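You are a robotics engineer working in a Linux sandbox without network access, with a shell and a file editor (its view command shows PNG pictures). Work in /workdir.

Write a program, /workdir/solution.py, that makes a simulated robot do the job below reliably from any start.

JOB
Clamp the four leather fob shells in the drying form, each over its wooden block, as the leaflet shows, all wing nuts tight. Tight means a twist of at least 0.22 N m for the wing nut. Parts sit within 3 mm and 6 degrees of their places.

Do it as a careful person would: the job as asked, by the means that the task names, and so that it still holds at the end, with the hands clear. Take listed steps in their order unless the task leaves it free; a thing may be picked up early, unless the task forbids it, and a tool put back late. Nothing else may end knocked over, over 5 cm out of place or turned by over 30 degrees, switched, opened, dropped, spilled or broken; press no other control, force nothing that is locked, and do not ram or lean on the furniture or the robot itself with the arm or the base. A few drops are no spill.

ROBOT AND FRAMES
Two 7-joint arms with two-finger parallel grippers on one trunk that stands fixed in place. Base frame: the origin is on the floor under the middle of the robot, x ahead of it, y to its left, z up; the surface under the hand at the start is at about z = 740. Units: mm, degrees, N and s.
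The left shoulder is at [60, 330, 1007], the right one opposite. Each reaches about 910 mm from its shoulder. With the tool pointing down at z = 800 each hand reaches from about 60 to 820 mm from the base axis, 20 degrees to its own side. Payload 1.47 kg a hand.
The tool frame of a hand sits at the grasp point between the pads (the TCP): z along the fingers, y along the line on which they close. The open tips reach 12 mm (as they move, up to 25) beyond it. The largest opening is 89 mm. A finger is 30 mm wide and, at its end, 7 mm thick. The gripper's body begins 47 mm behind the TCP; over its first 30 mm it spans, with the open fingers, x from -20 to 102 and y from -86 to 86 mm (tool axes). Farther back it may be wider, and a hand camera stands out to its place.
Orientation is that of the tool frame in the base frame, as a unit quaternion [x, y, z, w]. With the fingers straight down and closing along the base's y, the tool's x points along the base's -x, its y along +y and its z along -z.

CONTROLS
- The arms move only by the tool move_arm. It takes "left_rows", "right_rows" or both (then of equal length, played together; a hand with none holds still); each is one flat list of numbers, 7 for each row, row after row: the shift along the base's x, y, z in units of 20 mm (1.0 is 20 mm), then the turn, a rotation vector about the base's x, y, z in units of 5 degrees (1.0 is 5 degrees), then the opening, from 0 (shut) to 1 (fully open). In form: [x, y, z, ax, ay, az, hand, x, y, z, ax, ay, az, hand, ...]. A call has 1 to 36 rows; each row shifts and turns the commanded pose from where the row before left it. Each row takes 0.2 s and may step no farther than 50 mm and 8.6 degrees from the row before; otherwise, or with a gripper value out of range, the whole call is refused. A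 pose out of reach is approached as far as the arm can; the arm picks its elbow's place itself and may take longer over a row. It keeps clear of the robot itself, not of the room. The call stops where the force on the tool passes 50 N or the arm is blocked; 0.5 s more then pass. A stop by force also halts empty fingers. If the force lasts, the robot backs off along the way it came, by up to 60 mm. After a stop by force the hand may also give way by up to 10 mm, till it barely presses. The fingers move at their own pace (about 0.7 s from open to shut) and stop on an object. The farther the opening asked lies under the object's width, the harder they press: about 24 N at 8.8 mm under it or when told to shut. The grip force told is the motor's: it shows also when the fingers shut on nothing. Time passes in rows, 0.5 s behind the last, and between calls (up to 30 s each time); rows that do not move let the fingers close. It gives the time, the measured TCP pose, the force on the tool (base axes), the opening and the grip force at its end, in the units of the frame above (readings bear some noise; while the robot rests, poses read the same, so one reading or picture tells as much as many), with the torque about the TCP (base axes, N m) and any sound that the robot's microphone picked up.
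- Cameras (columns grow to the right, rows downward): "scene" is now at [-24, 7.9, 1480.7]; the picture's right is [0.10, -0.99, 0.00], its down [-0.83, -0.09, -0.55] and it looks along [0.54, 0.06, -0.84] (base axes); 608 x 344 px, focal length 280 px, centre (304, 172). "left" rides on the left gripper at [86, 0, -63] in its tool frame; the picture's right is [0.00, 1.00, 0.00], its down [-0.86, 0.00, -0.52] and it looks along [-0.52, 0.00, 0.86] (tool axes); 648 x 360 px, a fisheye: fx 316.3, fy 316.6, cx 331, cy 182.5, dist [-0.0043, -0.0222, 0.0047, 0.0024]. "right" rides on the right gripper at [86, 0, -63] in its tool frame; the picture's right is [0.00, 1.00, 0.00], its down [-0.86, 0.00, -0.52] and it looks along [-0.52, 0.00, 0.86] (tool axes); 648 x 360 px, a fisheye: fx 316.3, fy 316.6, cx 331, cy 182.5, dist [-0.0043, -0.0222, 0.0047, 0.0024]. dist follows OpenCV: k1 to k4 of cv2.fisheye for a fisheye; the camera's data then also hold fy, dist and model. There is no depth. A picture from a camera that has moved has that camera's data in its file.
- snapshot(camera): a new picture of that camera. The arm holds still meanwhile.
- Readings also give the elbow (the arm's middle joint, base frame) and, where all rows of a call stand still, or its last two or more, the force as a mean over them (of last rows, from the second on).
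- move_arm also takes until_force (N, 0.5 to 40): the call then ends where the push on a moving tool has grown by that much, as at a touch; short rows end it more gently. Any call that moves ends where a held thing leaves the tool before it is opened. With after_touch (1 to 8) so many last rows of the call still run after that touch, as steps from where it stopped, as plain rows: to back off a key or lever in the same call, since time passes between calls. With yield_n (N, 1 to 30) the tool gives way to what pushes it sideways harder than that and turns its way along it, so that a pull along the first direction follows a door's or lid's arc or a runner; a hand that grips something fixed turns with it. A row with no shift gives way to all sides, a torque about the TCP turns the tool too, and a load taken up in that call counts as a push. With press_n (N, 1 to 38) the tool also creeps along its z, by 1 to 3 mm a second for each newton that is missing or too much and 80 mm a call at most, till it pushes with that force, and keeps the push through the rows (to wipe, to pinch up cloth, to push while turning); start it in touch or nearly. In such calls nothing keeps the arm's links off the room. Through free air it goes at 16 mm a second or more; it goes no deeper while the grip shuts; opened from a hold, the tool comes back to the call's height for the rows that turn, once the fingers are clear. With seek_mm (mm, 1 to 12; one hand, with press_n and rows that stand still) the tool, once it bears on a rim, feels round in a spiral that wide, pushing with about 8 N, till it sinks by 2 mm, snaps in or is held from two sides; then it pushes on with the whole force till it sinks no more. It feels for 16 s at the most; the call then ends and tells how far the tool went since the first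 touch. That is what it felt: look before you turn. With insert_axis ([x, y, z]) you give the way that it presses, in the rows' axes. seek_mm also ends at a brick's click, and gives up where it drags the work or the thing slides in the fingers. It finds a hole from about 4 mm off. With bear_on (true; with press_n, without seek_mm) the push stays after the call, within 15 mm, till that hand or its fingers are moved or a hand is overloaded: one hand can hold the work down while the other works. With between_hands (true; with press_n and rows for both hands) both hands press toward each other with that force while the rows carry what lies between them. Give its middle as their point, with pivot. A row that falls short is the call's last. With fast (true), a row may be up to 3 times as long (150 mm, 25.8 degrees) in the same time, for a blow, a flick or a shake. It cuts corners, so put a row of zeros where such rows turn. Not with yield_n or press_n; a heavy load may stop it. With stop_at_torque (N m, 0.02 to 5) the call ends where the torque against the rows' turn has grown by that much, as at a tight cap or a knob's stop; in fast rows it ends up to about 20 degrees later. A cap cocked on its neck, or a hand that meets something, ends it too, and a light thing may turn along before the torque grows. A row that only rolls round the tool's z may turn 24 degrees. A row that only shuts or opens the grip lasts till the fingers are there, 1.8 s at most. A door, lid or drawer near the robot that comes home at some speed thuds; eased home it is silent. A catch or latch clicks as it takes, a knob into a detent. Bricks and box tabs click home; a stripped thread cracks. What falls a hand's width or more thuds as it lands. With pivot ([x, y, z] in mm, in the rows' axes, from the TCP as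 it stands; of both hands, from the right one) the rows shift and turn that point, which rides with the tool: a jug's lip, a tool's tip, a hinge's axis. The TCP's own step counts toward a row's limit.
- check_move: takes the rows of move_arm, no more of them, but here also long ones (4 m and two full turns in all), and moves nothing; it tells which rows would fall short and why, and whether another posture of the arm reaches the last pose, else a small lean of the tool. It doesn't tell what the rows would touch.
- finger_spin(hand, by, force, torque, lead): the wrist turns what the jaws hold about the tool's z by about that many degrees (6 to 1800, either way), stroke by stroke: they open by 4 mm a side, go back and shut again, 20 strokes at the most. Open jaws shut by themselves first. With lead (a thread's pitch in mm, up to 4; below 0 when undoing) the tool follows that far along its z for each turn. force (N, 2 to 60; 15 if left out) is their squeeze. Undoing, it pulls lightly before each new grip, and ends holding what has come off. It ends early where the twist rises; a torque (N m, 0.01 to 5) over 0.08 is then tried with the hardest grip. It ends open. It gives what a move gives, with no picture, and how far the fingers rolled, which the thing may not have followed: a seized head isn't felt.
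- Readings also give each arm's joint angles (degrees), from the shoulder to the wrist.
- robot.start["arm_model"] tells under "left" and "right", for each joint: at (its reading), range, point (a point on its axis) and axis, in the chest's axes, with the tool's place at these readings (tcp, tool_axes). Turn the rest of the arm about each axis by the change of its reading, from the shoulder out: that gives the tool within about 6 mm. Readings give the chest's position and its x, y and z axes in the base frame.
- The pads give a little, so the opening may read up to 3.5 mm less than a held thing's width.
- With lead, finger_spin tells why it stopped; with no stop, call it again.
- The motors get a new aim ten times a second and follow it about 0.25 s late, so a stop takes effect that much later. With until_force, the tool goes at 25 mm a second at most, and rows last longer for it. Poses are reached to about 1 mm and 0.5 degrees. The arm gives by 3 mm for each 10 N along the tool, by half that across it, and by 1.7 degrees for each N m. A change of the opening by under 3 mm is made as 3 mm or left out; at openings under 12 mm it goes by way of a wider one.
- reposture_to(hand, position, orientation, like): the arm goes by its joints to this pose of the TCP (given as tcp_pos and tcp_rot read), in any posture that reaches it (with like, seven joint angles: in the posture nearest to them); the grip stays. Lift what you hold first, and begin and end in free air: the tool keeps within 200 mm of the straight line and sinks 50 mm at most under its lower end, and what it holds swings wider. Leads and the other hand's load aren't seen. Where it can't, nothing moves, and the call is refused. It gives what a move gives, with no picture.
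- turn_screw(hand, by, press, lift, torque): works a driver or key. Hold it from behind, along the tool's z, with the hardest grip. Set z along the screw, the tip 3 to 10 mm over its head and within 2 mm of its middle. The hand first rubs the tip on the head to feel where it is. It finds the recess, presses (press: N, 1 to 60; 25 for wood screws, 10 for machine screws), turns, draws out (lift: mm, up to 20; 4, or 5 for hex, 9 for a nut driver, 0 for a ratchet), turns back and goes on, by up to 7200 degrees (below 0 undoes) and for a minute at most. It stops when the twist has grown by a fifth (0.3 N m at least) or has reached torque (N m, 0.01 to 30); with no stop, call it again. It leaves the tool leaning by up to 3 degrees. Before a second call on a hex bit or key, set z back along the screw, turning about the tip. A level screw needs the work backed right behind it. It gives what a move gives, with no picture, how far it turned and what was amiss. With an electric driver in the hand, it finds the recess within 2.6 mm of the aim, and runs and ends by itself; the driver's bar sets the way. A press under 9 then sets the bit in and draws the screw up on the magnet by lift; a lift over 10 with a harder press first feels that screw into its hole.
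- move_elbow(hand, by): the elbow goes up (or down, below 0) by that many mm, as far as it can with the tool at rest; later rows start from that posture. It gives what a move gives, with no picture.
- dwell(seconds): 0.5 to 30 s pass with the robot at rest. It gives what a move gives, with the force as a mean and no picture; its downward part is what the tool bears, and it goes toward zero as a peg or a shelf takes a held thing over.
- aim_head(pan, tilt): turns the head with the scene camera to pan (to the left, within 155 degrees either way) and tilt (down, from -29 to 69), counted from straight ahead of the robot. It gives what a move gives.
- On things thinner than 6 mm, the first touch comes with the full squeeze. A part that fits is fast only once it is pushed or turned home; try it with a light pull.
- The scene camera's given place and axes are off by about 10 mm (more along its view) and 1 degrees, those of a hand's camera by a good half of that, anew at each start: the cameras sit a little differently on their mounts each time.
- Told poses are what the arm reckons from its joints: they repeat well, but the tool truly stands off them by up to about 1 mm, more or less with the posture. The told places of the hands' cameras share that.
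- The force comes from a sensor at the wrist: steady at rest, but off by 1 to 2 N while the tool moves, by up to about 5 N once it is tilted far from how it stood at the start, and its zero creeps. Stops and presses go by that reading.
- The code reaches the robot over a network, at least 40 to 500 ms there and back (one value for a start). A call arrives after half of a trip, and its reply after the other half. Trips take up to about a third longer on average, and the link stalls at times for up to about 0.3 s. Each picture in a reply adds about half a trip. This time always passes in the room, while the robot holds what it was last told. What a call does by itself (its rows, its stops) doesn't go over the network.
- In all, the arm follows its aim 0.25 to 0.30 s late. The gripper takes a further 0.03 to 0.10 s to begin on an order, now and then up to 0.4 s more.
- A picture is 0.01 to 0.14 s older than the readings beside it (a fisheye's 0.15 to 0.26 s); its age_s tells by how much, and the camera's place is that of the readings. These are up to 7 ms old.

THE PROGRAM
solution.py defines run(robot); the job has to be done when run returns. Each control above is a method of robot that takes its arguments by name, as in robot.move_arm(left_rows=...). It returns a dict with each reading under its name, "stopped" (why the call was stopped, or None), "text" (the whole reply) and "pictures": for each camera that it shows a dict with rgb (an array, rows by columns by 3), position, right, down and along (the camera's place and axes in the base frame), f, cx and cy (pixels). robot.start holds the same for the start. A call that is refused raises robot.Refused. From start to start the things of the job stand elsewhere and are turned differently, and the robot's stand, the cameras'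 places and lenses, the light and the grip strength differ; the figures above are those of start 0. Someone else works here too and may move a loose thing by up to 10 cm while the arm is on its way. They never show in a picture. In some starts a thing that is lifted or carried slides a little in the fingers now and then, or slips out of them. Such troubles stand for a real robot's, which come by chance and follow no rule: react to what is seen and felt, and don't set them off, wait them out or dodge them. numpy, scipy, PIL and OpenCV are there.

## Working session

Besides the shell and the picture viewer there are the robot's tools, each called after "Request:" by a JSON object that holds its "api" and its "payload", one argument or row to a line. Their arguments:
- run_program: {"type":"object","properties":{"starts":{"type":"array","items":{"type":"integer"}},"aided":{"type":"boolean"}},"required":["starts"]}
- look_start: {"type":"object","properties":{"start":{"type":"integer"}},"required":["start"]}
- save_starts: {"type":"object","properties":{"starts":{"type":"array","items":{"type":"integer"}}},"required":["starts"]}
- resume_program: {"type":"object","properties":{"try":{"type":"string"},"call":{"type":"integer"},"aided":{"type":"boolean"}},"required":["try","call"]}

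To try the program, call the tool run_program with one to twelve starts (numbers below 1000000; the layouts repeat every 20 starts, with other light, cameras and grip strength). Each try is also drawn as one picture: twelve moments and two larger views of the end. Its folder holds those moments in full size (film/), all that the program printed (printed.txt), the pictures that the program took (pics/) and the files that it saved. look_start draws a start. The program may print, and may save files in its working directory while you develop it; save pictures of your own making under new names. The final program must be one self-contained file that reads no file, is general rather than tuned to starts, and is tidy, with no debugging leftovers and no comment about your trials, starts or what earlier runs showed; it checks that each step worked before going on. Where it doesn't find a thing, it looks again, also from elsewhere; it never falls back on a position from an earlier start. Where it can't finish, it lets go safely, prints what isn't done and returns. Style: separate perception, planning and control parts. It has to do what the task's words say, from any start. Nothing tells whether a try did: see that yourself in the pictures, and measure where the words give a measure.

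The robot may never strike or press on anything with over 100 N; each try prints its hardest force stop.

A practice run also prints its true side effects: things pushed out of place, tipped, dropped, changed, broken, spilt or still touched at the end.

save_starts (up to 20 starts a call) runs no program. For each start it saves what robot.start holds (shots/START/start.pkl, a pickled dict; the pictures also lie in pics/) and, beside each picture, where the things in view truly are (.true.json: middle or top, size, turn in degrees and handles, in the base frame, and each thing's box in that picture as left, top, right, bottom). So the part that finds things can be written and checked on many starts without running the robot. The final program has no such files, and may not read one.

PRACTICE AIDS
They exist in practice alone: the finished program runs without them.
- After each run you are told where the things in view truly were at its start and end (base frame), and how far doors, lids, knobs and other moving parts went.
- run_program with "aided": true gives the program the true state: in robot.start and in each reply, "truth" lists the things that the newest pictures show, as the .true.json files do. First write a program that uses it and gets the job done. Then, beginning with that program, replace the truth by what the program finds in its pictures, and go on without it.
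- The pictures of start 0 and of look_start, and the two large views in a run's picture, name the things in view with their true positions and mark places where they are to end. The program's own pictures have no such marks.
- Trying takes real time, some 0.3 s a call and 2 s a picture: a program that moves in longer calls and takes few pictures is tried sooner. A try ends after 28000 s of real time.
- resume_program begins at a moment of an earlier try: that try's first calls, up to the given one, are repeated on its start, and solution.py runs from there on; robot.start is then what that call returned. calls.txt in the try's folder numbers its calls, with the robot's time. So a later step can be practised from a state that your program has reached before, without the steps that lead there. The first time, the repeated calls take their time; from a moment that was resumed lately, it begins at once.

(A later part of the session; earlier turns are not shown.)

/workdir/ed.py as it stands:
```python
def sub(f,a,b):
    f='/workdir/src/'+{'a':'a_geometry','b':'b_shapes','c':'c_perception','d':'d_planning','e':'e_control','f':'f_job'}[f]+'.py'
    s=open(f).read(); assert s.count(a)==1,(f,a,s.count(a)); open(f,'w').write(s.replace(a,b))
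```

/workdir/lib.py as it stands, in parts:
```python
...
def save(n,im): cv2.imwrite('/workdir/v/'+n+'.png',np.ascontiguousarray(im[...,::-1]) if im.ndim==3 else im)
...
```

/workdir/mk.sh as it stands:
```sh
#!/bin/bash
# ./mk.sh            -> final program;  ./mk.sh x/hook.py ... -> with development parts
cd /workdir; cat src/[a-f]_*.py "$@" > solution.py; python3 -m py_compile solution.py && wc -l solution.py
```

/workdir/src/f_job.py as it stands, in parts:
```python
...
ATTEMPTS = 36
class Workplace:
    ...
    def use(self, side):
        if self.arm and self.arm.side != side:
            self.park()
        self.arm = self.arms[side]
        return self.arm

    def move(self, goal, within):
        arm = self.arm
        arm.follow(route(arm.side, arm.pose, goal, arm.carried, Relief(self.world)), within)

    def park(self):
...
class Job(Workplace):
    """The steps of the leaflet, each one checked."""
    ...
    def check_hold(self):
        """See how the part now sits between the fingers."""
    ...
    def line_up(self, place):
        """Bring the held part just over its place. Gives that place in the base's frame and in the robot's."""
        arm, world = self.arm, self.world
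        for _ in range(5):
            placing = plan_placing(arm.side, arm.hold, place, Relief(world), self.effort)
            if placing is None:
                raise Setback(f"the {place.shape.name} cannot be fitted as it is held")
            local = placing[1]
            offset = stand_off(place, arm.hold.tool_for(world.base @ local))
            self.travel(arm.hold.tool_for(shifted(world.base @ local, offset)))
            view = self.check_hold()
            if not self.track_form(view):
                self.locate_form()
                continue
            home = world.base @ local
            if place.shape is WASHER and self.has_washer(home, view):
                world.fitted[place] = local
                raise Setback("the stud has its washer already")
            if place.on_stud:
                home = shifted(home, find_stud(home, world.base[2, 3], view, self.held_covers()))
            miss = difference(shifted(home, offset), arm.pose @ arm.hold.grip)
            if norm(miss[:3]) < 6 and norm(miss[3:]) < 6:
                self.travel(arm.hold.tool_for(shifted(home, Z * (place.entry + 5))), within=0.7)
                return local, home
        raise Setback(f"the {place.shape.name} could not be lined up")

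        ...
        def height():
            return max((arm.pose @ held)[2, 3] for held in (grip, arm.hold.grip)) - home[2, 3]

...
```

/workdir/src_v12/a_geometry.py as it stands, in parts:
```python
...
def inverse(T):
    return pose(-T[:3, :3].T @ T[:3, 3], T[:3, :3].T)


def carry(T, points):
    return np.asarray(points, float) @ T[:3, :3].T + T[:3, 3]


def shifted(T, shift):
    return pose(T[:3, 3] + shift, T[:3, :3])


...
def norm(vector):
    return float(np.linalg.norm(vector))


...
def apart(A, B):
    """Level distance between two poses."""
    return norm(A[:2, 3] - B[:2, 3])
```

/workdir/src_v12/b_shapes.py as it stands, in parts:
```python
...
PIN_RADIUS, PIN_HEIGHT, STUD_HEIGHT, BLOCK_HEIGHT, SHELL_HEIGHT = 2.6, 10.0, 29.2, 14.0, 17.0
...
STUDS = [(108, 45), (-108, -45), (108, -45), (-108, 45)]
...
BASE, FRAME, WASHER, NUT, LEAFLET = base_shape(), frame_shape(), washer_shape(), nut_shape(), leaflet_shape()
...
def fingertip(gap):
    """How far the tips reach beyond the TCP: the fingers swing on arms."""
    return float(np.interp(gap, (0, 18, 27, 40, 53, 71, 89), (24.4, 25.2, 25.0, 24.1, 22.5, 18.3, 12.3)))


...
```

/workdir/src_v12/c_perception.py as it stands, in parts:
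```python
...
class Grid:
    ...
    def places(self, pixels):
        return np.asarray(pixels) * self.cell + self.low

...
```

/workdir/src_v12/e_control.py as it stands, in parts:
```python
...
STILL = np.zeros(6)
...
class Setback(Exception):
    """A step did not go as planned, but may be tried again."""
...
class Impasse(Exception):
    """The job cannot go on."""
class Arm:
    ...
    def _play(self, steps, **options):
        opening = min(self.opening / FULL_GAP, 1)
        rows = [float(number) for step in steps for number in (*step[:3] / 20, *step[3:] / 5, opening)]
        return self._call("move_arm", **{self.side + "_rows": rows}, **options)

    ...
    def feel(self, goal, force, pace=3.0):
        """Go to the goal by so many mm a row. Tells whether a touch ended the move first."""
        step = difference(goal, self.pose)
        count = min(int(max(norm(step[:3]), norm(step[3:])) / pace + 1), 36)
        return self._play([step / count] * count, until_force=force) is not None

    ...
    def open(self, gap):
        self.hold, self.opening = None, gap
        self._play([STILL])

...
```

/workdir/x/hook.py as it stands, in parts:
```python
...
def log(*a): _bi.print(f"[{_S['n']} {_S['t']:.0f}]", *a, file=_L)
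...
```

View /workdir/runs/033_start3032/film.png

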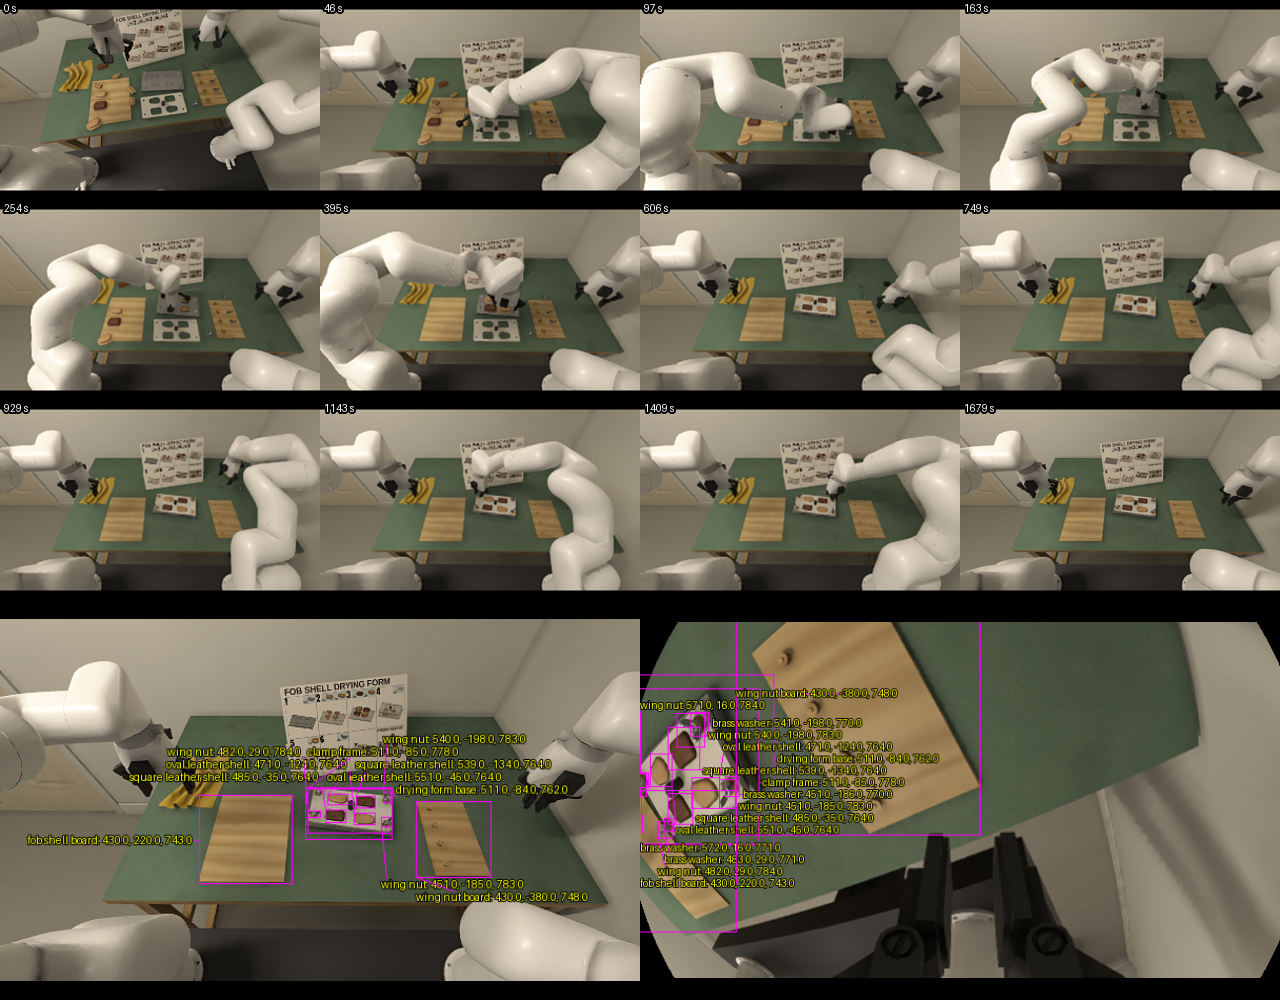

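```bash
cd /workdir; python3 - <<'E'
from PIL import Image, ImageDraw
d='runs/033_start3032/pics/'
M=Image.new('RGB',(1296,1080))
for i,n in enumerate((297,304,309,318,320,324)):
    im=Image.open(d+f'{n}_right.png'); ImageDraw.Draw(im).text((300,4),str(n),fill='red'); M.paste(im,((i%2)*648,(i//2)*360))
M.save('v/c3032.png')
E
sed -n 256,284p runs/033_start3032/calls.txt; grep -n "def stand_off" -A14 src/d_planning.py; grep -n "def route" -A32 src/d_planning.py
```

```text
256 461.3 s snapshot
257 466.2 s move_arm
258 467.8 s move_arm
259 469.2 s move_arm
260 470.6 s move_arm
261 473.8 s move_arm
262 474.0 s snapshot
263 475.9 s move_arm
264 477.1 s move_arm
265 478.9 s move_arm
266 480.1 s move_arm
267 480.4 s snapshot
268 482.0 s move_arm
269 483.4 s move_arm
270 484.8 s move_arm
271 486.4 s move_arm
272 487.6 s move_arm
273 489.4 s move_arm
274 491.2 s move_arm
275 491.4 s snapshot
276 494.8 s move_arm
277 495.1 s snapshot
278 497.5 s move_arm
279 497.7 s snapshot
280 499.2 s move_arm
281 499.5 s snapshot
282 503.3 s move_arm
283 503.6 s snapshot
284 505.1 s move_arm
397:def stand_off(place, tool):
398-    """From where a held part is lined up with its place, so that it hides little of what guides it."""
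399-    behind = 12 * heading_vector(facing_of(tool)) if place.on_stud else 90 * X * (place.shape is FRAME)
400-    return Z * (place.entry + 20) - behind
401-
402-
403-def possible_grasps(part, ways, relief, bias):
404-    """The ways of holding the part that an arm can carry out, cheapest first. The relief leaves the part out."""
405-    grasps = []
406-    sunk = np.clip(relief.heights_under(part.centre, relief.close) - part.shape.bottom(part.pose), 0, 2)
407-    for (cost, tool, width), side in itertools.product(ways, SIDES):
408-        cost += relief.cost(side, tool) + bias(side, tool) if width < FULL_GAP - 8 else np.inf
409-        hold = Hold(part.shape, inverse(tool) @ part.pose, width, part.pose)
410-        bite = hold.bite if cost < np.inf else 0
411-        if bite > 1.5:
273:def route(side, start, goal, carried, relief, margin=15.0):
274-    """Poses that take the tool and the carried points up, across and down again."""
275-    allowed = max(1.05, *(posture(side, T)[0].max() for T in (start, goal)))
276-    ceiling = max(start[2, 3], goal[2, 3], relief.world.table + 260)
277-    options = []
278-    for by in (None, 0, 120, 260):
279-        stations = [start, goal] if by is None else [start, drawn_in(side, start, by), drawn_in(side, goal, by), goal]
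280-        way = [T for a, b in zip(stations, stations[1:]) for T in blend(side, a, b)]
281-        needs = np.array([T[2, 3] + margin - relief.arm_room(T, posture(side, T)[1], carried) for T in way])
282-        level = needs[needs <= ceiling].max(initial=0)
283-        way = [shifted(T, Z * max(level - T[2, 3], 0)) for T in way]
284-        faults = np.sum(needs > ceiling) + sum(posture(side, T)[0].max() > allowed for T in way)
285-        options.append((100 * faults + len(way) + level / 20, way))
286-    way = cheapest(options)[1]
287-    rise = way[:1] * 2 if rows_between(start, way[0]) and way[0][2, 3] > start[2, 3] + 2 else []
288-    descent = [way[-1], goal] if way[-1][2, 3] > goal[2, 3] + 2 else [goal]
289-    return rise + way[1:-1] + (way[-1:] if len(descent) > 1 else []) + descent
290-
291-
292-def parking(side, relief):
293-    """A pose that leaves the form and the scene camera's view free."""
294-    headings = SIDES[side] * np.arange(25, -6, -10)
295-    poses = [hand_pose((*(SHOULDER[side] + 350 * heading_vector(h))[:2], 980), h) for h in headings]
296-    beside = box((-60, 60), (-130, 130), (0, 0), 20)
297-    return next((T for T in poses if relief.room(carry(T, beside), relief.wide) > 0), poses[-1])
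298-
299-
300-def clear_of_table(side, tool, world):
301-    """A pose over all things, from which the arm can swing to its parking place."""
302-    heading = min(bearing(side, tool[:3, 3]), bearing(side, world.parking[side][:3, 3]), key=lambda h: SIDES[side] * h)
303-    place = SHOULDER[side] + np.clip(norm((tool[:3, 3] - SHOULDER[side])[:2]), 380, 520) * heading_vector(heading)
304-    return hand_pose((*place[:2], world.table + 190), heading + twist_of(side, tool))
305-
```

View /workdir/v/c3032.png

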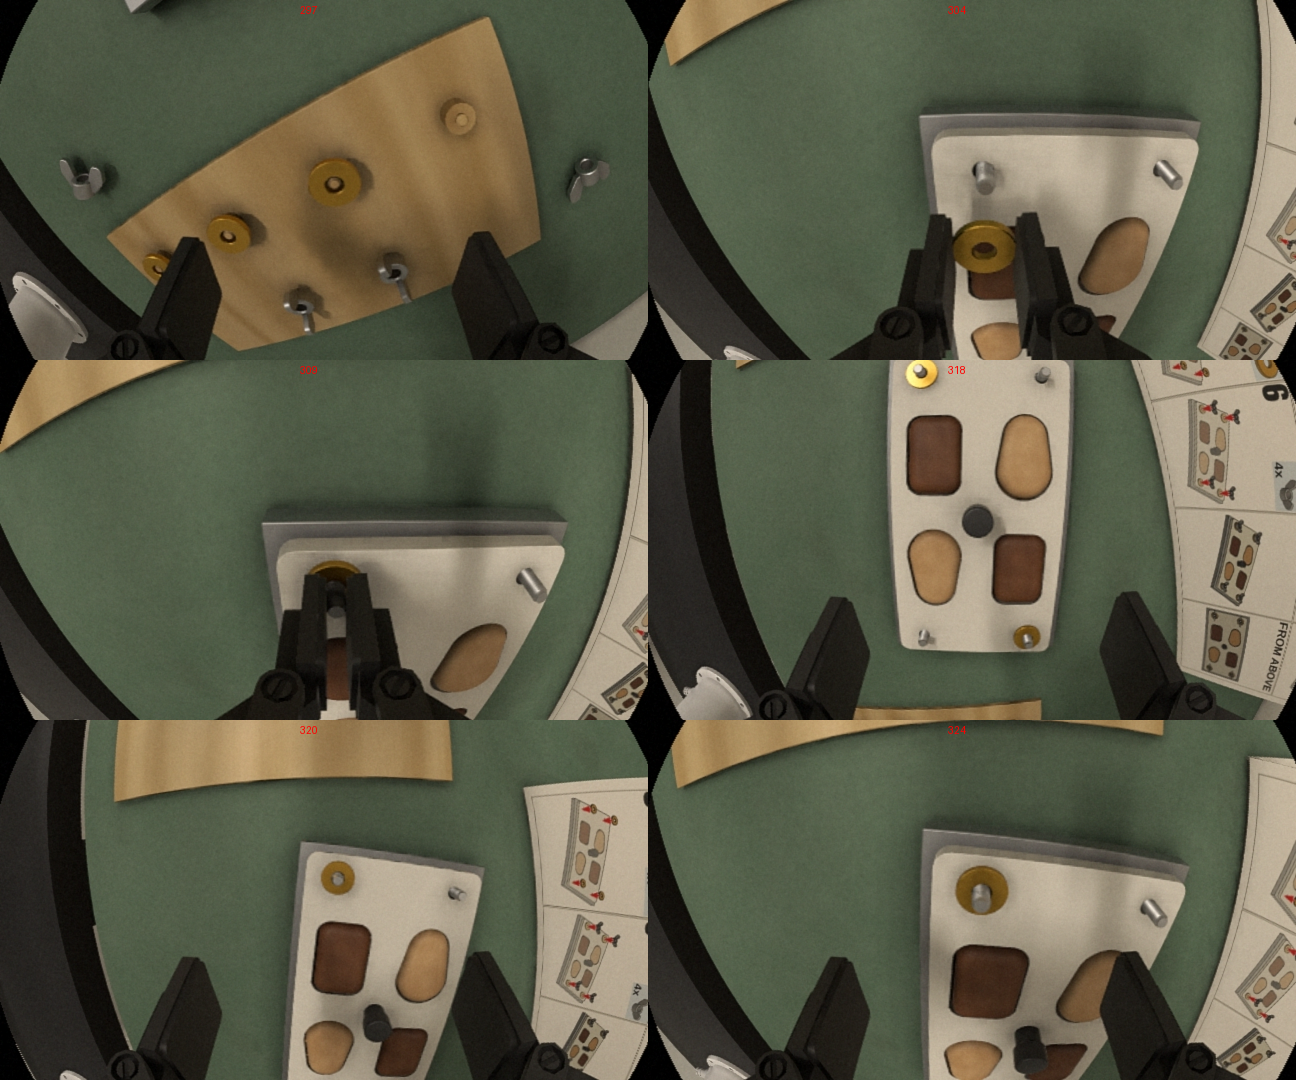

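```bash
cd /workdir; sed -n 140,250p src/b_shapes.py; grep -n "def fingertip" -A8 src/*.py; grep -n "class Hold" -A32 src/d_planning.py; grep -n "def carry" -A5 src/a_geometry.py; grep -n "def apart" -A4 src/a_geometry.py
```

```text
STUDS = [(108, 45), (-108, -45), (108, -45), (-108, 45)]


def block_shape(form):
    marks = [mark(disc(3.1, x), z, HOLE, face=face, step=1.0)
             for x in (-PIN_OFFSET[form], PIN_OFFSET[form]) for z, face in ((BLOCK_HEIGHT, 1), (0, -1))]
    return Shape(form + " block", WOOD, [solid(FOOTPRINT[form], domed(0, BLOCK_HEIGHT, 5.3))], marks,
                 period=PERIOD[form], other_sides=((0, 0, 1), *LONG_SIDES[form]), rare_sides=((1, 0, 0), (-1, 0, 0)),
                 topple=60, on_side=(92, 2), waist=WAIST[form], grip_height=3.5, closings=((90, 0), (0, 3)))


def shell_shape(form):
    flange = solid(FOOTPRINT[form], [(0, 13.1), (FLANGE, 13.1)])
    dome = solid(FOOTPRINT[form], [(FLANGE, 4.3)] + domed(FLANGE, SHELL_HEIGHT, 8.0, 3.0))
    hollow = mark(FOOTPRINT[form], 0, HOLE, grow=0.5, face=-1)
    return Shape(form + " shell", BROWN if form == "square" else TAN, [flange, dome], [hollow], dome=dome,
                 period=PERIOD[form], other_sides=((0, 0, 1),), topple=73,
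                 waist=WAIST[form], grip_height=1.0, closings=((90, 0), (0, 3)))


def stud_body(x, y):
    return solid(disc(3.9, x, y), [(0, 0), (STUD_HEIGHT - 0.8, 0), (STUD_HEIGHT, -0.7)])


def base_shape():
    plate = oblong(260, 150, 0.3)
    pins = [solid(placed(disc(PIN_RADIUS, x), seat), domed(0, PIN_HEIGHT, 1.5))
            for form, seat in SEATS for x in (-PIN_OFFSET[form], PIN_OFFSET[form])]
    marks = [mark(plate, 0, RIM, step=3.0)] + [mark(placed(FOOTPRINT[form], seat), 0, LINE) for form, seat in SEATS]
    bodies = [solid(plate, [(-BASE_THICKNESS, 0), (0, 0)])] + pins + [stud_body(x, y) for x, y in STUDS]
    return Shape("base", GREY, bodies, marks, drawn=pins, period=180)


def frame_shape():
    plate, top = oblong(250, 135, 7.7), FRAME_THICKNESS
    knob = solid(disc(10.5), [(top, -2), (top + 13, 0), (top + 28, 0)])
    marks = [mark(plate, top, RIM, step=3.0)]
    marks += [mark(placed(FOOTPRINT[form], seat), top, RIM, grow=4.6, cut_out=True) for form, seat in SEATS]
    marks += [mark(disc(4.6, x, y), top, RIM, cut_out=True) for x, y in STUDS]
    return Shape("frame", GREY, [solid(plate, [(0, 0), (top, 0)]), knob], marks, drawn=[], period=180,
                 grip_height=top + 5, closings=((90, 0), (60, 2), (120, 2), (0, 4)))


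def washer_shape():
    body = solid(disc(12.1), [(0, -0.4), (0.5, 0), (WASHER_THICKNESS - 0.5, 0), (WASHER_THICKNESS, -0.4)])
    holes = [mark(disc(4.5), z, HOLE, face=face, step=1.0) for z, face in ((WASHER_THICKNESS, 1), (0, -1))]
    return Shape("washer", BRASS, [body], holes, period=30, other_sides=((0, 1, -1.2), (0, 1, -0.45)),
                 grip_height=-1.5, closings=tuple((heading, 0) for heading in range(0, 180, 30)))


def nut_shape():
    wing = np.array([(7, 3.2), (10.6, 3.2), (17.3, 9.8), (19, 13), (19, 19.4), (16.6, 22), (12.4, 22),
                     (10.4, 20.5), (6.4, 11.5)])
    half = WING_THICKNESS / 2
    wings = [np.vstack([np.c_[side * wing[:, 0], np.full(len(wing), y), wing[:, 1]] for y in (-half, half)])
             for side in (-1, 1)]
    hub = solid(disc(HUB_RADIUS), [(0, 0), (HUB_HEIGHT, -0.2)])
    ends = [mark(disc(radius), z, GLINT, face=face, cut_out=radius < 5, step=1.2)
            for radius in (4.3, HUB_RADIUS - 0.3) for z, face in ((HUB_HEIGHT - 0.3, 1), (0, -1))]
    flanks = np.vstack([mark(at_height(wing, 0), half * face, GLINT, face=face, axes=turn(Z, yaw) @ turn(X, 90))
                        for face in (1, -1) for yaw in (0, 180)])
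    marks = ends + [flanks[np.abs(flanks[:, 0]) > HUB_RADIUS]]
    return Shape("wing nut", GREY, [hub] + wings, marks, period=180,
                 usual_sides=((0, 0, -1), (0, 1, 0), (0, 1, 0.6)), other_sides=((0, 0, 1),),
                 rare_sides=tuple(itertools.product((-0.5, 0.5), (1,), (-0.6, 0, 0.5))), topple=28,
                 on_side=(90, 20), waist=(0, 0, 16), grip_height=8.0, closings=((0, 0),))


def leaflet_shape():
    """A sheet that leans back on a prop; the origin is in the middle of its foot, and x points behind it."""
    half, run, height, depth = 212, 153, 265, 205
    sheet = np.array([(x, y, z) for y in (-half, half) for x, z in ((0, 0), (run, height))], float)
    slices = [box((run * low, depth), (-half, half), (height * low, height * (low + 0.025)))
              for low in np.arange(0, 1, 0.025)]
    return Shape("leaflet", GREY, slices, drawn=[sheet])


BLOCK = {form: block_shape(form) for form in FOOTPRINT}
SHELL = {form: shell_shape(form) for form in FOOTPRINT}
BASE, FRAME, WASHER, NUT, LEAFLET = base_shape(), frame_shape(), washer_shape(), nut_shape(), leaflet_shape()
STUD = Shape("stud", GREY, [stud_body(0, 0)], [mark(disc(3.2), STUD_HEIGHT, OUTLINE, step=1.0)], sunk_to=WASHER_TOP + 2)
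BASE_PLATE, FITTINGS = Shape("plate", GREY, BASE.bodies[:1]), Shape("pins and studs", GREY, BASE.bodies[1:])
SMALL_PARTS = [*BLOCK.values(), *SHELL.values(), WASHER, NUT]


@dataclass(eq=False)
class Place:
    """Where a part belongs in the base's frame."""

    shape: Shape
    pose: np.ndarray
    entry: float  # How far over that it meets what guides it,
    release: float  # and from how far over it it falls home when let go.
    on_stud: bool = False

    def poses(self):
        return (WASHER if self.on_stud else self.shape).twins(self.pose)


STEPS = {
    "blocks": [Place(BLOCK[form], seat, PIN_HEIGHT, 5.3) for form, seat in SEATS],
    "shells": [Place(SHELL[form], seat, BLOCK_HEIGHT, 6.3) for form, seat in SEATS],
    "frame": [Place(FRAME, level_pose(0, 0, FLANGE), STUD_HEIGHT - FLANGE, 16.0)],
    "washers": [Place(WASHER, level_pose(x, y, FRAME_TOP), STUD_HEIGHT - FRAME_TOP, 12.2, True) for x, y in STUDS],
    "wing nuts": [Place(NUT, level_pose(x, y, STUD_HEIGHT - LEAD_IN), LEAD_IN, 2.8, True) for x, y in STUDS],
}
PLACES = [place for step in STEPS.values() for place in step]
FRAME_PLACE, NUT_PLACES = STEPS["frame"][0], STEPS["wing nuts"]

FULL_GAP = 88.8

src/b_shapes.py:252:def fingertip(gap):
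src/b_shapes.py-253-    """How far the tips reach beyond the TCP: the fingers swing on arms."""
src/b_shapes.py-254-    return float(np.interp(gap, (0, 18, 27, 40, 53, 71, 89), (24.4, 25.2, 25.0, 24.1, 22.5, 18.3, 12.3)))
src/b_shapes.py-255-
src/b_shapes.py-256-
src/b_shapes.py-257-@functools.lru_cache(None)
src/b_shapes.py-258-def finger_bodies(gap, step=1000.0):
src/b_shapes.py-259-    """The two fingers in the tool frame."""
src/b_shapes.py-260-    tip, half = fingertip(gap), gap / 2
57:class Hold:
58-    """A part between the fingers: its pose in the tool frame, its width there, and where it lay."""
59-
60-    shape: Shape
61-    grip: np.ndarray
62-    width: float
63-    origin: np.ndarray
64-
65-    def tool_for(self, T):
66-        return T @ inverse(self.grip)
67-
68-    @property
69-    def points(self):
70-        return carry(self.grip, box(*zip(self.shape.points.min(0), self.shape.points.max(0)), 10))
71-
72-    @property
73-    def bite(self):
74-        """How far both fingertips reach past the points that their pads touch."""
75-        x, y, z = carry(self.grip, self.shape.points).T
76-        reaches = (fingertip(self.width) - z) * (np.abs(x) < 15)
77-        return min(reaches[sign * y > self.width / 2 - 1.2].max(initial=0) for sign in (1, -1))
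78-
79-    @property
80-    def upright(self):
81-        """Whether the part stands about upright when the fingers point down."""
82-        return angle_between(self.grip[:3, 2], -Z) < UPRIGHT
83-
84-    def put_down_leans(self):
85-        """Leans of the hand at which the part, let go, ends upright, or else on its side, or else as it is.
86-
87-        Yields the detours that are then needed in all, and the leans with their costs.
88-        """
89-        up = self.grip[:3, 2]
52:def carry(T, points):
53-    return np.asarray(points, float) @ T[:3, :3].T + T[:3, 3]
54-
55-
56-def shifted(T, shift):
57-    return pose(T[:3, 3] + shift, T[:3, :3])
103:def apart(A, B):
104-    """Level distance between two poses."""
105-    return norm(A[:2, 3] - B[:2, 3])
106-
```

```bash
cd /workdir; cat x/hook.py; grep -h -B1 -A1 "lower True\|lower False" runs/02[5-7]_start10*/log.txt | grep -i "gap" | sed -E 's/.* gap ([0-9]+)\..*/\1/' | sort -n | uniq -c | head -40; grep -l "met something" runs/*/printed.txt
```

```text
# ---- development logger ----
import time as _time, traceback as _tb, pickle as _pk, builtins as _bi
np.set_printoptions(precision=1, suppress=True, linewidth=250)
_S = dict(t=0.0, n=0, truth=None, t0=_time.time(), job=None)
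_L = open("log.txt", "w", buffering=1)
def log(*a): _bi.print(f"[{_S['n']} {_S['t']:.0f}]", *a, file=_L)
def print(*a):
    log("PRINT", *a); _bi.print(f"[{_S['n']}]", *a)
def _p(T): return f"{T[:3,3]} yaw {azimuth(T[:3,0]):.1f} tilt {tilt(T):.1f}"
def _s(s): return "None" if s is None else f"{s.shape.name} c{s.centre} yaw {azimuth(s.pose[:3,0]):.1f} tilt {tilt(s.pose):.1f} q{s.quality:.2f} d{s.detail:.2f} v{s.visible:.2f}"
def _true(c):
    if not _S["truth"]: return ""
    t = min(_S["truth"], key=lambda t: norm(np.array(t["centre"]) - c)); return f" TRUE {t['name']} {t['centre']} yaw {t.get('yaw')} tilt {t.get('tilt')}"
def _sw(side, T, elbow):
    w = T[:3, 3] - HAND_LENGTH * T[:3, 2] - SHOULDER[side]
    return SIDES[side] * (np.array(elbow) - SHOULDER[side]) @ unit(np.cross(Z, w))
class _Robot:
    def __init__(s, r): s._r = r; s.start = r.start; s.Refused = r.Refused
    def __getattr__(s, name):
        f = getattr(s._r, name)
        def call(**a):
            if _time.time() - _S["t0"] > _S.get("limit", 12500): raise TimeoutError("development time limit")
            r = f(**a); _S["n"] += 1; _S["t"] = r.get("time_s", _S["t"])
            if name == "snapshot": _S["truth"] = r.get("truth"); log("   . snapshot", a["camera"]); return r
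            side = "left" if "left_rows" in a or a.get("hand") == "left" else "right"; k = side + "_"
            T = pose(r[k + "tcp_pos"], Rotation.from_quat(r[k + "tcp_rot"]).as_matrix())
            o = {x: y for x, y in a.items() if not x.endswith("rows") and x not in ("insert_axis", "position", "orientation", "like")}
            log("   .", name[:9], side[0], len(a.get(k + "rows", [])) // 7, o or "", T[:3, 3], f"tw {twist_of(side,T):.1f} ln {180-tilt(T):.1f} gap {r[k+'finger_gap']} F", r[k + "ft_force"], "T", r[k + "ft_torque"], "q", np.round(r[k + "joint angles"]).astype(int), "el", np.round(r[k + "elbow"]).astype(int), "sw %.0f" % _sw(side, T, r[k + "elbow"]), (r["stopped"] or "")[:110], *[f"{x}={y}" for x, y in r.items() if "sound" in x or "went" in x or "micro" in x])
            return r
        return call
def _wrap(owner, name, before=None, after=None):
    f = getattr(owner, name) if not isinstance(owner, dict) else owner[name]
    def g(*a, **k):
        if before: before(*a, **k)
        try: r = f(*a, **k)
        except Setback as e:
            if not getattr(e, "seen", 0): e.seen = 1; log("SETBACK in", name, e)
            raise
        if after: after(r, *a, **k)
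        return r
    if isinstance(owner, dict): owner[name] = g
    else: setattr(owner, name, g)
_G = globals(); _last = {}
_wrap(_G, "fit_thoroughly", after=lambda r, *a, **k: _last.__setitem__("fit", r))
_wrap(_G, "fit", after=lambda r, *a, **k: _last.__setitem__("fit", r))
_wrap(_G, "identify", after=lambda r, p, v, *c: log("identify", _s(p), "->", _s(r), _true((r or p).centre)))
_wrap(_G, "fit_held", after=lambda r, s, g, v: log("held", difference(r.pose, g), f"q{r.quality:.2f} d{r.detail:.2f} v{r.visible:.2f}", s.centre(v.tool @ r.pose), _true(s.centre(v.tool @ r.pose))))
_wrap(_G, "find_stud", after=lambda r, *a: log("stud", r, f"q{_last['fit'].quality:.2f} v{_last['fit'].visible:.2f}"))
_wrap(_G, "calibrate", after=lambda r, v, *a: log("calibrate", _s(r), difference(v[0].optics.correction, np.eye(4)).round(2).tolist(), _true(r.centre)))
_wrap(_G, "spot", after=lambda r, *a, **k: log("spot", "; ".join(f"{s.shape.name} {s.centre.round()} t{tilt(s.pose):.0f} m{s.merit:.2f}" for s in r)))
_wrap(_G, "plan_pull", after=lambda r, *a: log("pull", r))
_wrap(Workplace, "track_form", before=lambda j, *a, **k: _last.__setitem__("b", j.world.base), after=lambda r, j, *a, **k: log("form", r, difference(j.world.base, _last["b"])[[0, 1, 2, 5]], _p(j.world.base), f"q{_last['fit'].quality:.2f} v{_last['fit'].visible:.2f}"))
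_wrap(Workplace, "touch", after=lambda r, *a: log("touch", r))
_wrap(Job, "choose_way", after=lambda g, *a: log("grasp", g.side, g.tool[:3, 3], f"tw {twist_of(g.side,g.tool):.0f} ln {180-tilt(g.tool):.0f} cr {g.cramped:.1f}", f"DRAG {g.shift}" if isinstance(g, Drag) else f"w {g.hold.width:.1f}/{g.opening:.0f} cost {g.cost:.1f} det {g.detours}"))
_wrap(Job, "home_of", after=lambda r, j, s, p: apart(inverse(j.world.base) @ s.pose, p.pose) < 15 and log("home", r is not None, s.shape.name, difference(inverse(j.world.base) @ s.pose, p.shape.twin_nearest(p.pose, inverse(j.world.base) @ s.pose)), f"m{s.merit:.2f}", _true(s.centre)))
_wrap(Job, "has_washer", after=lambda r, *a: log("has_washer", r, _s(_last['fit'])))
_wrap(Job, "lower", after=lambda r, j, p, h: log("lower", r, difference(j.arm.pose @ j.arm.hold.grip, h)))
_wrap(Job, "sight_nut", after=lambda r, j, p: log("nut", _p(j.world.fitted[p]), f"q{_last['fit'].quality:.2f}", carry(inverse(j.arm.pose), (j.world.base @ j.world.fitted[p])[:3, 3]), _true(NUT.centre(j.world.base @ j.world.fitted[p]))))
_wrap(Job, "wring", after=lambda r, j, p: log("wrung %.0f" % r, _p(j.world.fitted[p])))
_wrap(Arm, "strain", after=lambda r, a, d: log("strain %.1f -> %.2f gap %.1f" % (d, r, a.gap)))
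_wrap(_G, "fit_on_stud", after=lambda r, *a: _last.__setitem__("fit", r))
for _n in ("install", "screw", "tighten", "put_down", "recover", "wring", "complete", "take", "drag", "insert", "examine", "draw_base_near", "withdraw"):
    _wrap(Job, _n, before=lambda j, *a, _n=_n, **k: log("==", _n, *[f"{x.shape.name} {x.pose[:2,3]}" if isinstance(x, Place) else x for x in a if isinstance(x, (Place, float))], f"real {_time.time()-_S['t0']:.0f}"))
_wrap(Workplace, "survey", before=lambda j, t, *a, **k: log("== survey", t))
_wrap(Arm, 'follow', after=lambda r, a, poses, within=3: (lambda d: (norm(d[:3]) > 1 or norm(d[3:]) > .7) and log('miss', d))(difference(poses[-1], a.pose)))
_look = Arm.look
def _look2(s):
    before = s.pose; v = _look(s); d = difference(v.tool, before)
    if norm(d[:3]) > .9 or norm(d[3:]) > .2: log("bias", d.round(2).tolist())
    _pk.dump(dict(gap=s.gap, correction=s.optics.correction, hold=s.hold and (s.hold.shape.name, s.hold.grip), base=_S["job"].world.base), open(f"look{_S['n']}.pk", "wb"))
    return v
Arm.look = _look2
_init = Job.__init__
def _init2(s, r): _init(s, r); _S["job"] = s
Job.__init__ = _init2
_run = run
def run(robot):
    try: _run(_Robot(robot))
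    except Exception:
        log(_tb.format_exc()); _bi.print(_tb.format_exc()[-900:])
    log("END real", _time.time() - _S["t0"])
runs/033_start3032/printed.txtgrep: runs/02[5-7]_start10*/log.txt: No such file or directory
```

```bash
cd /workdir; python3 - <<'E'
from ed import sub
sub('f', '''                break
        self.check_hold()
        return height() < place.release and apart(arm.pose @ arm.hold.grip, home) < 8
''', '''                break
        if self.stud_in_fingers():
            raise Setback(f"the {place.shape.name} slipped out of the fingers")
        self.check_hold()
        return height() < place.release and apart(arm.pose @ arm.hold.grip, home) < 8

    def stud_in_fingers(self):
        """Whether the fingers have lost their part and closed round a stud, by which they would lift the form."""
        arm = self.arm
        tips = carry(inverse(self.world.base) @ arm.pose, Z * fingertip(arm.gap))
        at_stud = tips[2] < STUD_HEIGHT + 2 and min(norm(tips[:2] - stud) for stud in STUDS) < 20
        return at_stud and arm.gap < arm.hold.width - 5
''')
sub('f', '''        arm = self.arm
        for _ in range(2):
            with contextlib.suppress(Setback):
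                if arm.hold:
''', '''        arm = self.arm
        for _ in range(2):
            if arm.hold and self.stud_in_fingers():
                arm.hold = None
            with contextlib.suppress(Setback):
                if arm.hold:
''')
E
cat > x/studs.py <<'E'


# ---- stud trials (practice only): the test itself lets a washer go round its stud and shuts the fingers again ----
_lower0, _complete0, _done = Job.lower, Job.complete, []
def _lower1(j, place, home):
    arm = j.arm
    if place.shape is WASHER and place not in _done:
        k = len(_done); _done.append(place)
        arm.feel(shifted(arm.pose, -Z * ((arm.pose @ arm.hold.grip)[2, 3] - home[2, 3] - (10, 14, 6, 11)[k])), 2.5)
        for gap in (34, 0):
            arm.opening = gap; arm._play([STILL])
        log("INJECT fingers on stud", k, arm.gap)
        if k == 3: raise Setback("the test lost the washer")
    return _lower0(j, place, home)
def _complete1(j, places, attempts=ATTEMPTS):
    view = _complete0(j, places, attempts)
    if places[0].shape is WASHER: raise Impasse("the test is over")
    return view
Job.lower, Job.complete = _lower1, _complete1
E
diff -r src_v12 src; ./mk.sh x/hook.py x/studs.py
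```

```text
diff -r src_v12/f_job.py src/f_job.py
558a559,560
>         if self.stud_in_fingers():
>             raise Setback(f"the {place.shape.name} slipped out of the fingers")
561a564,570
>     def stud_in_fingers(self):
>         """Whether the fingers have lost their part and closed round a stud, by which they would lift the form."""
>         arm = self.arm
>         tips = carry(inverse(self.world.base) @ arm.pose, Z * fingertip(arm.gap))
>         at_stud = tips[2] < STUD_HEIGHT + 2 and min(norm(tips[:2] - stud) for stud in STUDS) < 20
>         return at_stud and arm.gap < arm.hold.width - 5
> 
602a612,613
>             if arm.hold and self.stud_in_fingers():
>                 arm.hold = None
2526 solution.py
```

Request:
{"api": "run_program", "payload": {
  "starts": [1012,1001,1005,1016],
  "aided": true
}}

```text
start 1012: the program ran to its end; ended at 609 s after 369 calls; force stops 0; side effects: none; picture: runs/034_start1012/film.png
truly, at the start (base frame, mm): drying form base middle [515.0, -103.0, 762.0], turned -96.0 degrees; oval form block middle [394.0, 91.0, 750.0], turned -174.0 degrees; square form block middle [539.0, 296.0, 753.0], turned 61.0 degrees; square form block middle [470.0, 91.0, 751.0], turned -147.0 degrees; oval form block middle [598.0, 183.0, 750.0], turned -50.0 degrees; oval leather shell middle [466.0, 275.0, 755.0], turned 90.0 degrees; square leather shell middle [706.0, 278.0, 749.0], turned -60.0 degrees; square leather shell middle [393.0, 275.0, 755.0], turned -90.0 degrees; oval leather shell middle [288.0, 302.0, 755.0], turned 123.0 degrees; clamp frame middle [345.0, -80.0, 759.0], turned -90.0 degrees; brass washer middle [334.0, -340.0, 756.0], turned 90.0 degrees; brass washer middle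 [398.0, -340.0, 756.0], turned 90.0 degrees; brass washer middle [462.0, -340.0, 756.0], turned 90.0 degrees; brass washer middle [526.0, -340.0, 756.0], turned 90.0 degrees; wing nut middle [602.0, -420.0, 748.0], turned 8.0 degrees; wing nut middle [398.0, -410.0, 757.0], turned 82.0 degrees
truly, at the end (base frame, mm): drying form base middle [515.0, -103.0, 762.0], turned -96.0 degrees; oval leather shell middle [477.0, -144.0, 765.0], turned -96.0 degrees; square leather shell middle [544.0, -150.0, 765.0], turned -95.0 degrees; square leather shell middle [486.0, -55.0, 765.0], turned 84.0 degrees; oval leather shell middle [554.0, -61.0, 765.0], turned 84.0 degrees; clamp frame middle [515.0, -102.0, 778.0], turned -96.0 degrees; brass washer middle [571.0, 0.0, 771.0], turned 121.0 degrees; brass washer middle [460.0, -205.0, 771.0], turned 118.0 degrees; brass washer middle [550.0, -215.0, 771.0], turned 108.0 degrees; brass washer middle [482.0, 9.0, 771.0], turned 130.0 degrees; wing nut middle [602.0, -420.0, 748.0], turned 8.0 degrees; wing nut middle [398.0, -410.0, 757.0], turned 82.0 degrees; wing nut middle [462.0, -410.0, 757.0], turned 94.0 degrees; wing nut middle [328.0, -264.0, 748.0], turned 138.0 degrees; wing nut board middle [430.0, -380.0, 748.0], turned -90.0 degrees; fob shell board middle [430.0, 220.0, 743.0], turned -90.0 degrees
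[164] Trying again, as the square shell could not be lined up.
[268] Trying again, as the washer slipped out of the fingers.
[299] Trying again, as the washer slipped out of the fingers.
[327] Trying again, as the washer slipped out of the fingers.
[355] Trying again, as the test lost the washer.
[367] Stopping, as the test is over.
[369] Not done: 4 of 4 wing nuts not fitted.
[369] Not done: 4 of 4 wing nuts not tightened.

start 1001: the program ran to its end; ended at 558 s after 344 calls; force stops 0; side effects: none; picture: runs/034_start1001/film.png
truly, at the start (base frame, mm): drying form base middle [480.0, -104.0, 762.0], turned -86.0 degrees; oval form block middle [343.0, 160.0, 753.0], turned 84.0 degrees; square form block middle [280.0, 101.0, 752.0], turned -82.0 degrees; square form block middle [420.0, 121.0, 753.0], turned 32.0 degrees; oval form block middle [538.0, 115.0, 752.0], turned 178.0 degrees; oval leather shell middle [416.0, 275.0, 755.0], turned 90.0 degrees; square leather shell middle [489.0, 275.0, 755.0], turned -90.0 degrees; square leather shell middle [343.0, 275.0, 755.0], turned -90.0 degrees; oval leather shell middle [269.0, 241.0, 755.0], turned 91.0 degrees; clamp frame middle [285.0, -88.0, 759.0], turned -94.0 degrees; brass washer middle [284.0, -340.0, 756.0], turned 90.0 degrees; brass washer middle [348.0, -340.0, 756.0], turned 90.0 degrees; brass washer middle [412.0, -340.0, 756.0], turned 90.0 degrees; brass washer middle [476.0, -340.0, 756.0], turned 90.0 degrees; wing nut middle [396.0, -518.0, 748.0], turned -151.0 degrees; wing nut middle [348.0, -410.0, 757.0], turned 82.0 degrees
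truly, at the end (base frame, mm): drying form base middle [479.0, -104.0, 762.0], turned -85.0 degrees; oval leather shell middle [510.0, -57.0, 765.0], turned 95.0 degrees; square leather shell middle [517.0, -146.0, 765.0], turned -86.0 degrees; square leather shell middle [443.0, -62.0, 765.0], turned -86.0 degrees; oval leather shell middle [449.0, -152.0, 765.0], turned -84.0 degrees; clamp frame middle [480.0, -104.0, 778.0], turned -85.0 degrees; brass washer middle [515.0, 8.0, 771.0], turned 117.0 degrees; brass washer middle [443.0, -215.0, 771.0], turned 96.0 degrees; brass washer middle [426.0, 1.0, 771.0], turned 128.0 degrees; brass washer middle [533.0, -208.0, 771.0], turned 115.0 degrees; wing nut middle [396.0, -518.0, 748.0], turned -151.0 degrees; wing nut middle [348.0, -410.0, 757.0], turned 82.0 degrees; wing nut middle [412.0, -410.0, 757.0], turned 94.0 degrees; wing nut middle [560.0, -418.0, 748.0], turned -5.0 degrees; wing nut board middle [380.0, -380.0, 748.0], turned -90.0 degrees; fob shell board middle [380.0, 220.0, 743.0], turned -90.0 degrees
[246] Trying again, as the washer slipped out of the fingers.
[274] Trying again, as the washer slipped out of the fingers.
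[303] Trying again, as the washer slipped out of the fingers.
[330] Trying again, as the test lost the washer.
[342] Stopping, as the test is over.
[344] Not done: 4 of 4 wing nuts not fitted.
[344] Not done: 4 of 4 wing nuts not tightened.

start 1005: the program ran to its end; ended at 776 s after 360 calls; force stops 0; side effects: none; picture: runs/034_start1005/film.png
truly, at the start (base frame, mm): drying form base middle [679.0, -20.0, 762.0], turned -97.0 degrees; oval form block middle [551.0, 196.0, 753.0], turned 34.0 degrees; square form block middle [452.0, 142.0, 751.0], turned 143.0 degrees; square form block middle [634.0, 181.0, 753.0], turned -149.0 degrees; oval form block middle [721.0, 226.0, 753.0], turned 34.0 degrees; oval leather shell middle [616.0, 325.0, 755.0], turned 90.0 degrees; square leather shell middle [728.0, 322.0, 755.0], turned -75.0 degrees; square leather shell middle [543.0, 325.0, 755.0], turned -90.0 degrees; oval leather shell middle [428.0, 339.0, 754.0], turned 35.0 degrees; clamp frame middle [488.0, -33.0, 759.0], turned -94.0 degrees; brass washer middle [484.0, -290.0, 756.0], turned 90.0 degrees; brass washer middle [548.0, -290.0, 756.0], turned 90.0 degrees; brass washer middle [612.0, -290.0, 756.0], turned 90.0 degrees; brass washer middle [676.0, -290.0, 756.0], turned 90.0 degrees; wing nut middle [438.0, -370.0, 747.0], turned -55.0 degrees; wing nut middle [548.0, -360.0, 757.0], turned 82.0 degrees
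truly, at the end (base frame, mm): drying form base middle [651.0, -17.0, 762.0], turned -97.0 degrees; oval leather shell middle [612.0, -59.0, 765.0], turned -97.0 degrees; square leather shell middle [680.0, -66.0, 765.0], turned -97.0 degrees; square leather shell middle [623.0, 31.0, 765.0], turned -98.0 degrees; oval leather shell middle [691.0, 23.0, 765.0], turned 84.0 degrees; clamp frame middle [651.0, -17.0, 778.0], turned -96.0 degrees; brass washer middle [708.0, 84.0, 771.0], turned -168.0 degrees; brass washer middle [593.0, -119.0, 771.0], turned 113.0 degrees; brass washer middle [682.0, -129.0, 771.0], turned 96.0 degrees; brass washer middle [619.0, 95.0, 771.0], turned 133.0 degrees; wing nut middle [438.0, -370.0, 747.0], turned -55.0 degrees; wing nut middle [548.0, -360.0, 757.0], turned 82.0 degrees; wing nut middle [612.0, -360.0, 757.0], turned 94.0 degrees; wing nut middle [669.0, -210.0, 748.0], turned 42.0 degrees; fob shell board middle [580.0, 270.0, 743.0], turned -90.0 degrees; wing nut board middle [580.0, -330.0, 748.0], turned -90.0 degrees
[259] Trying again, as the washer slipped out of the fingers.
[287] Trying again, as the washer slipped out of the fingers.
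[316] Trying again, as the washer slipped out of the fingers.
[342] Trying again, as the washer slipped out of the fingers.
[358] Stopping, as the test is over.
[360] Not done: 4 of 4 wing nuts not fitted.
[360] Not done: 4 of 4 wing nuts not tightened.

start 1016: the program ran to its end; ended at 651 s after 338 calls; force stops 0; side effects: none; picture: runs/034_start1016/film.png
truly, at the start (base frame, mm): drying form base middle [522.0, 77.0, 762.0], turned -92.0 degrees; oval form block middle [412.0, 258.0, 753.0], turned 100.0 degrees; square form block middle [274.0, 267.0, 752.0], turned -75.0 degrees; square form block middle [467.0, 310.0, 753.0], turned -88.0 degrees; oval form block middle [550.0, 258.0, 753.0], turned 45.0 degrees; oval leather shell middle [467.0, 425.0, 755.0], turned 90.0 degrees; square leather shell middle [557.0, 359.0, 755.0], turned 21.0 degrees; square leather shell middle [394.0, 425.0, 755.0], turned -90.0 degrees; oval leather shell middle [272.0, 409.0, 754.0], turned 153.0 degrees; clamp frame middle [327.0, 82.0, 759.0], turned -86.0 degrees; brass washer middle [334.0, -190.0, 756.0], turned 90.0 degrees; brass washer middle [398.0, -190.0, 756.0], turned 90.0 degrees; brass washer middle [462.0, -190.0, 756.0], turned 90.0 degrees; brass washer middle [526.0, -190.0, 756.0], turned 90.0 degrees; wing nut middle [338.0, -83.0, 748.0], turned 17.0 degrees; wing nut middle [398.0, -260.0, 757.0], turned 82.0 degrees
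truly, at the end (base frame, mm): drying form base middle [522.0, 77.0, 762.0], turned -92.0 degrees; oval leather shell middle [557.0, 120.0, 765.0], turned 87.0 degrees; square leather shell middle [554.0, 31.0, 765.0], turned -92.0 degrees; square leather shell middle [489.0, 123.0, 765.0], turned -92.0 degrees; oval leather shell middle [486.0, 33.0, 765.0], turned -92.0 degrees; clamp frame middle [521.0, 76.0, 778.0], turned -92.0 degrees; brass washer middle [570.0, 182.0, 771.0], turned -31.0 degrees; brass washer middle [474.0, -30.0, 771.0], turned 99.0 degrees; brass washer middle [480.0, 186.0, 771.0], turned 129.0 degrees; brass washer middle [564.0, -32.0, 771.0], turned 114.0 degrees; wing nut middle [338.0, -83.0, 748.0], turned 17.0 degrees; wing nut middle [398.0, -260.0, 757.0], turned 82.0 degrees; wing nut middle [462.0, -260.0, 757.0], turned 94.0 degrees; wing nut middle [615.0, -310.0, 748.0], turned -169.0 degrees; fob shell board middle [430.0, 370.0, 743.0], turned -90.0 degrees; wing nut board middle [430.0, -230.0, 748.0], turned -90.0 degrees
[242] Trying again, as the washer slipped out of the fingers.
[267] Trying again, as the washer slipped out of the fingers.
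[294] Trying again, as the washer slipped out of the fingers.
[320] Trying again, as the test lost the washer.
[336] Stopping, as the test is over.
[338] Not done: 4 of 4 wing nuts not fitted.
[338] Not done: 4 of 4 wing nuts not tightened.
```

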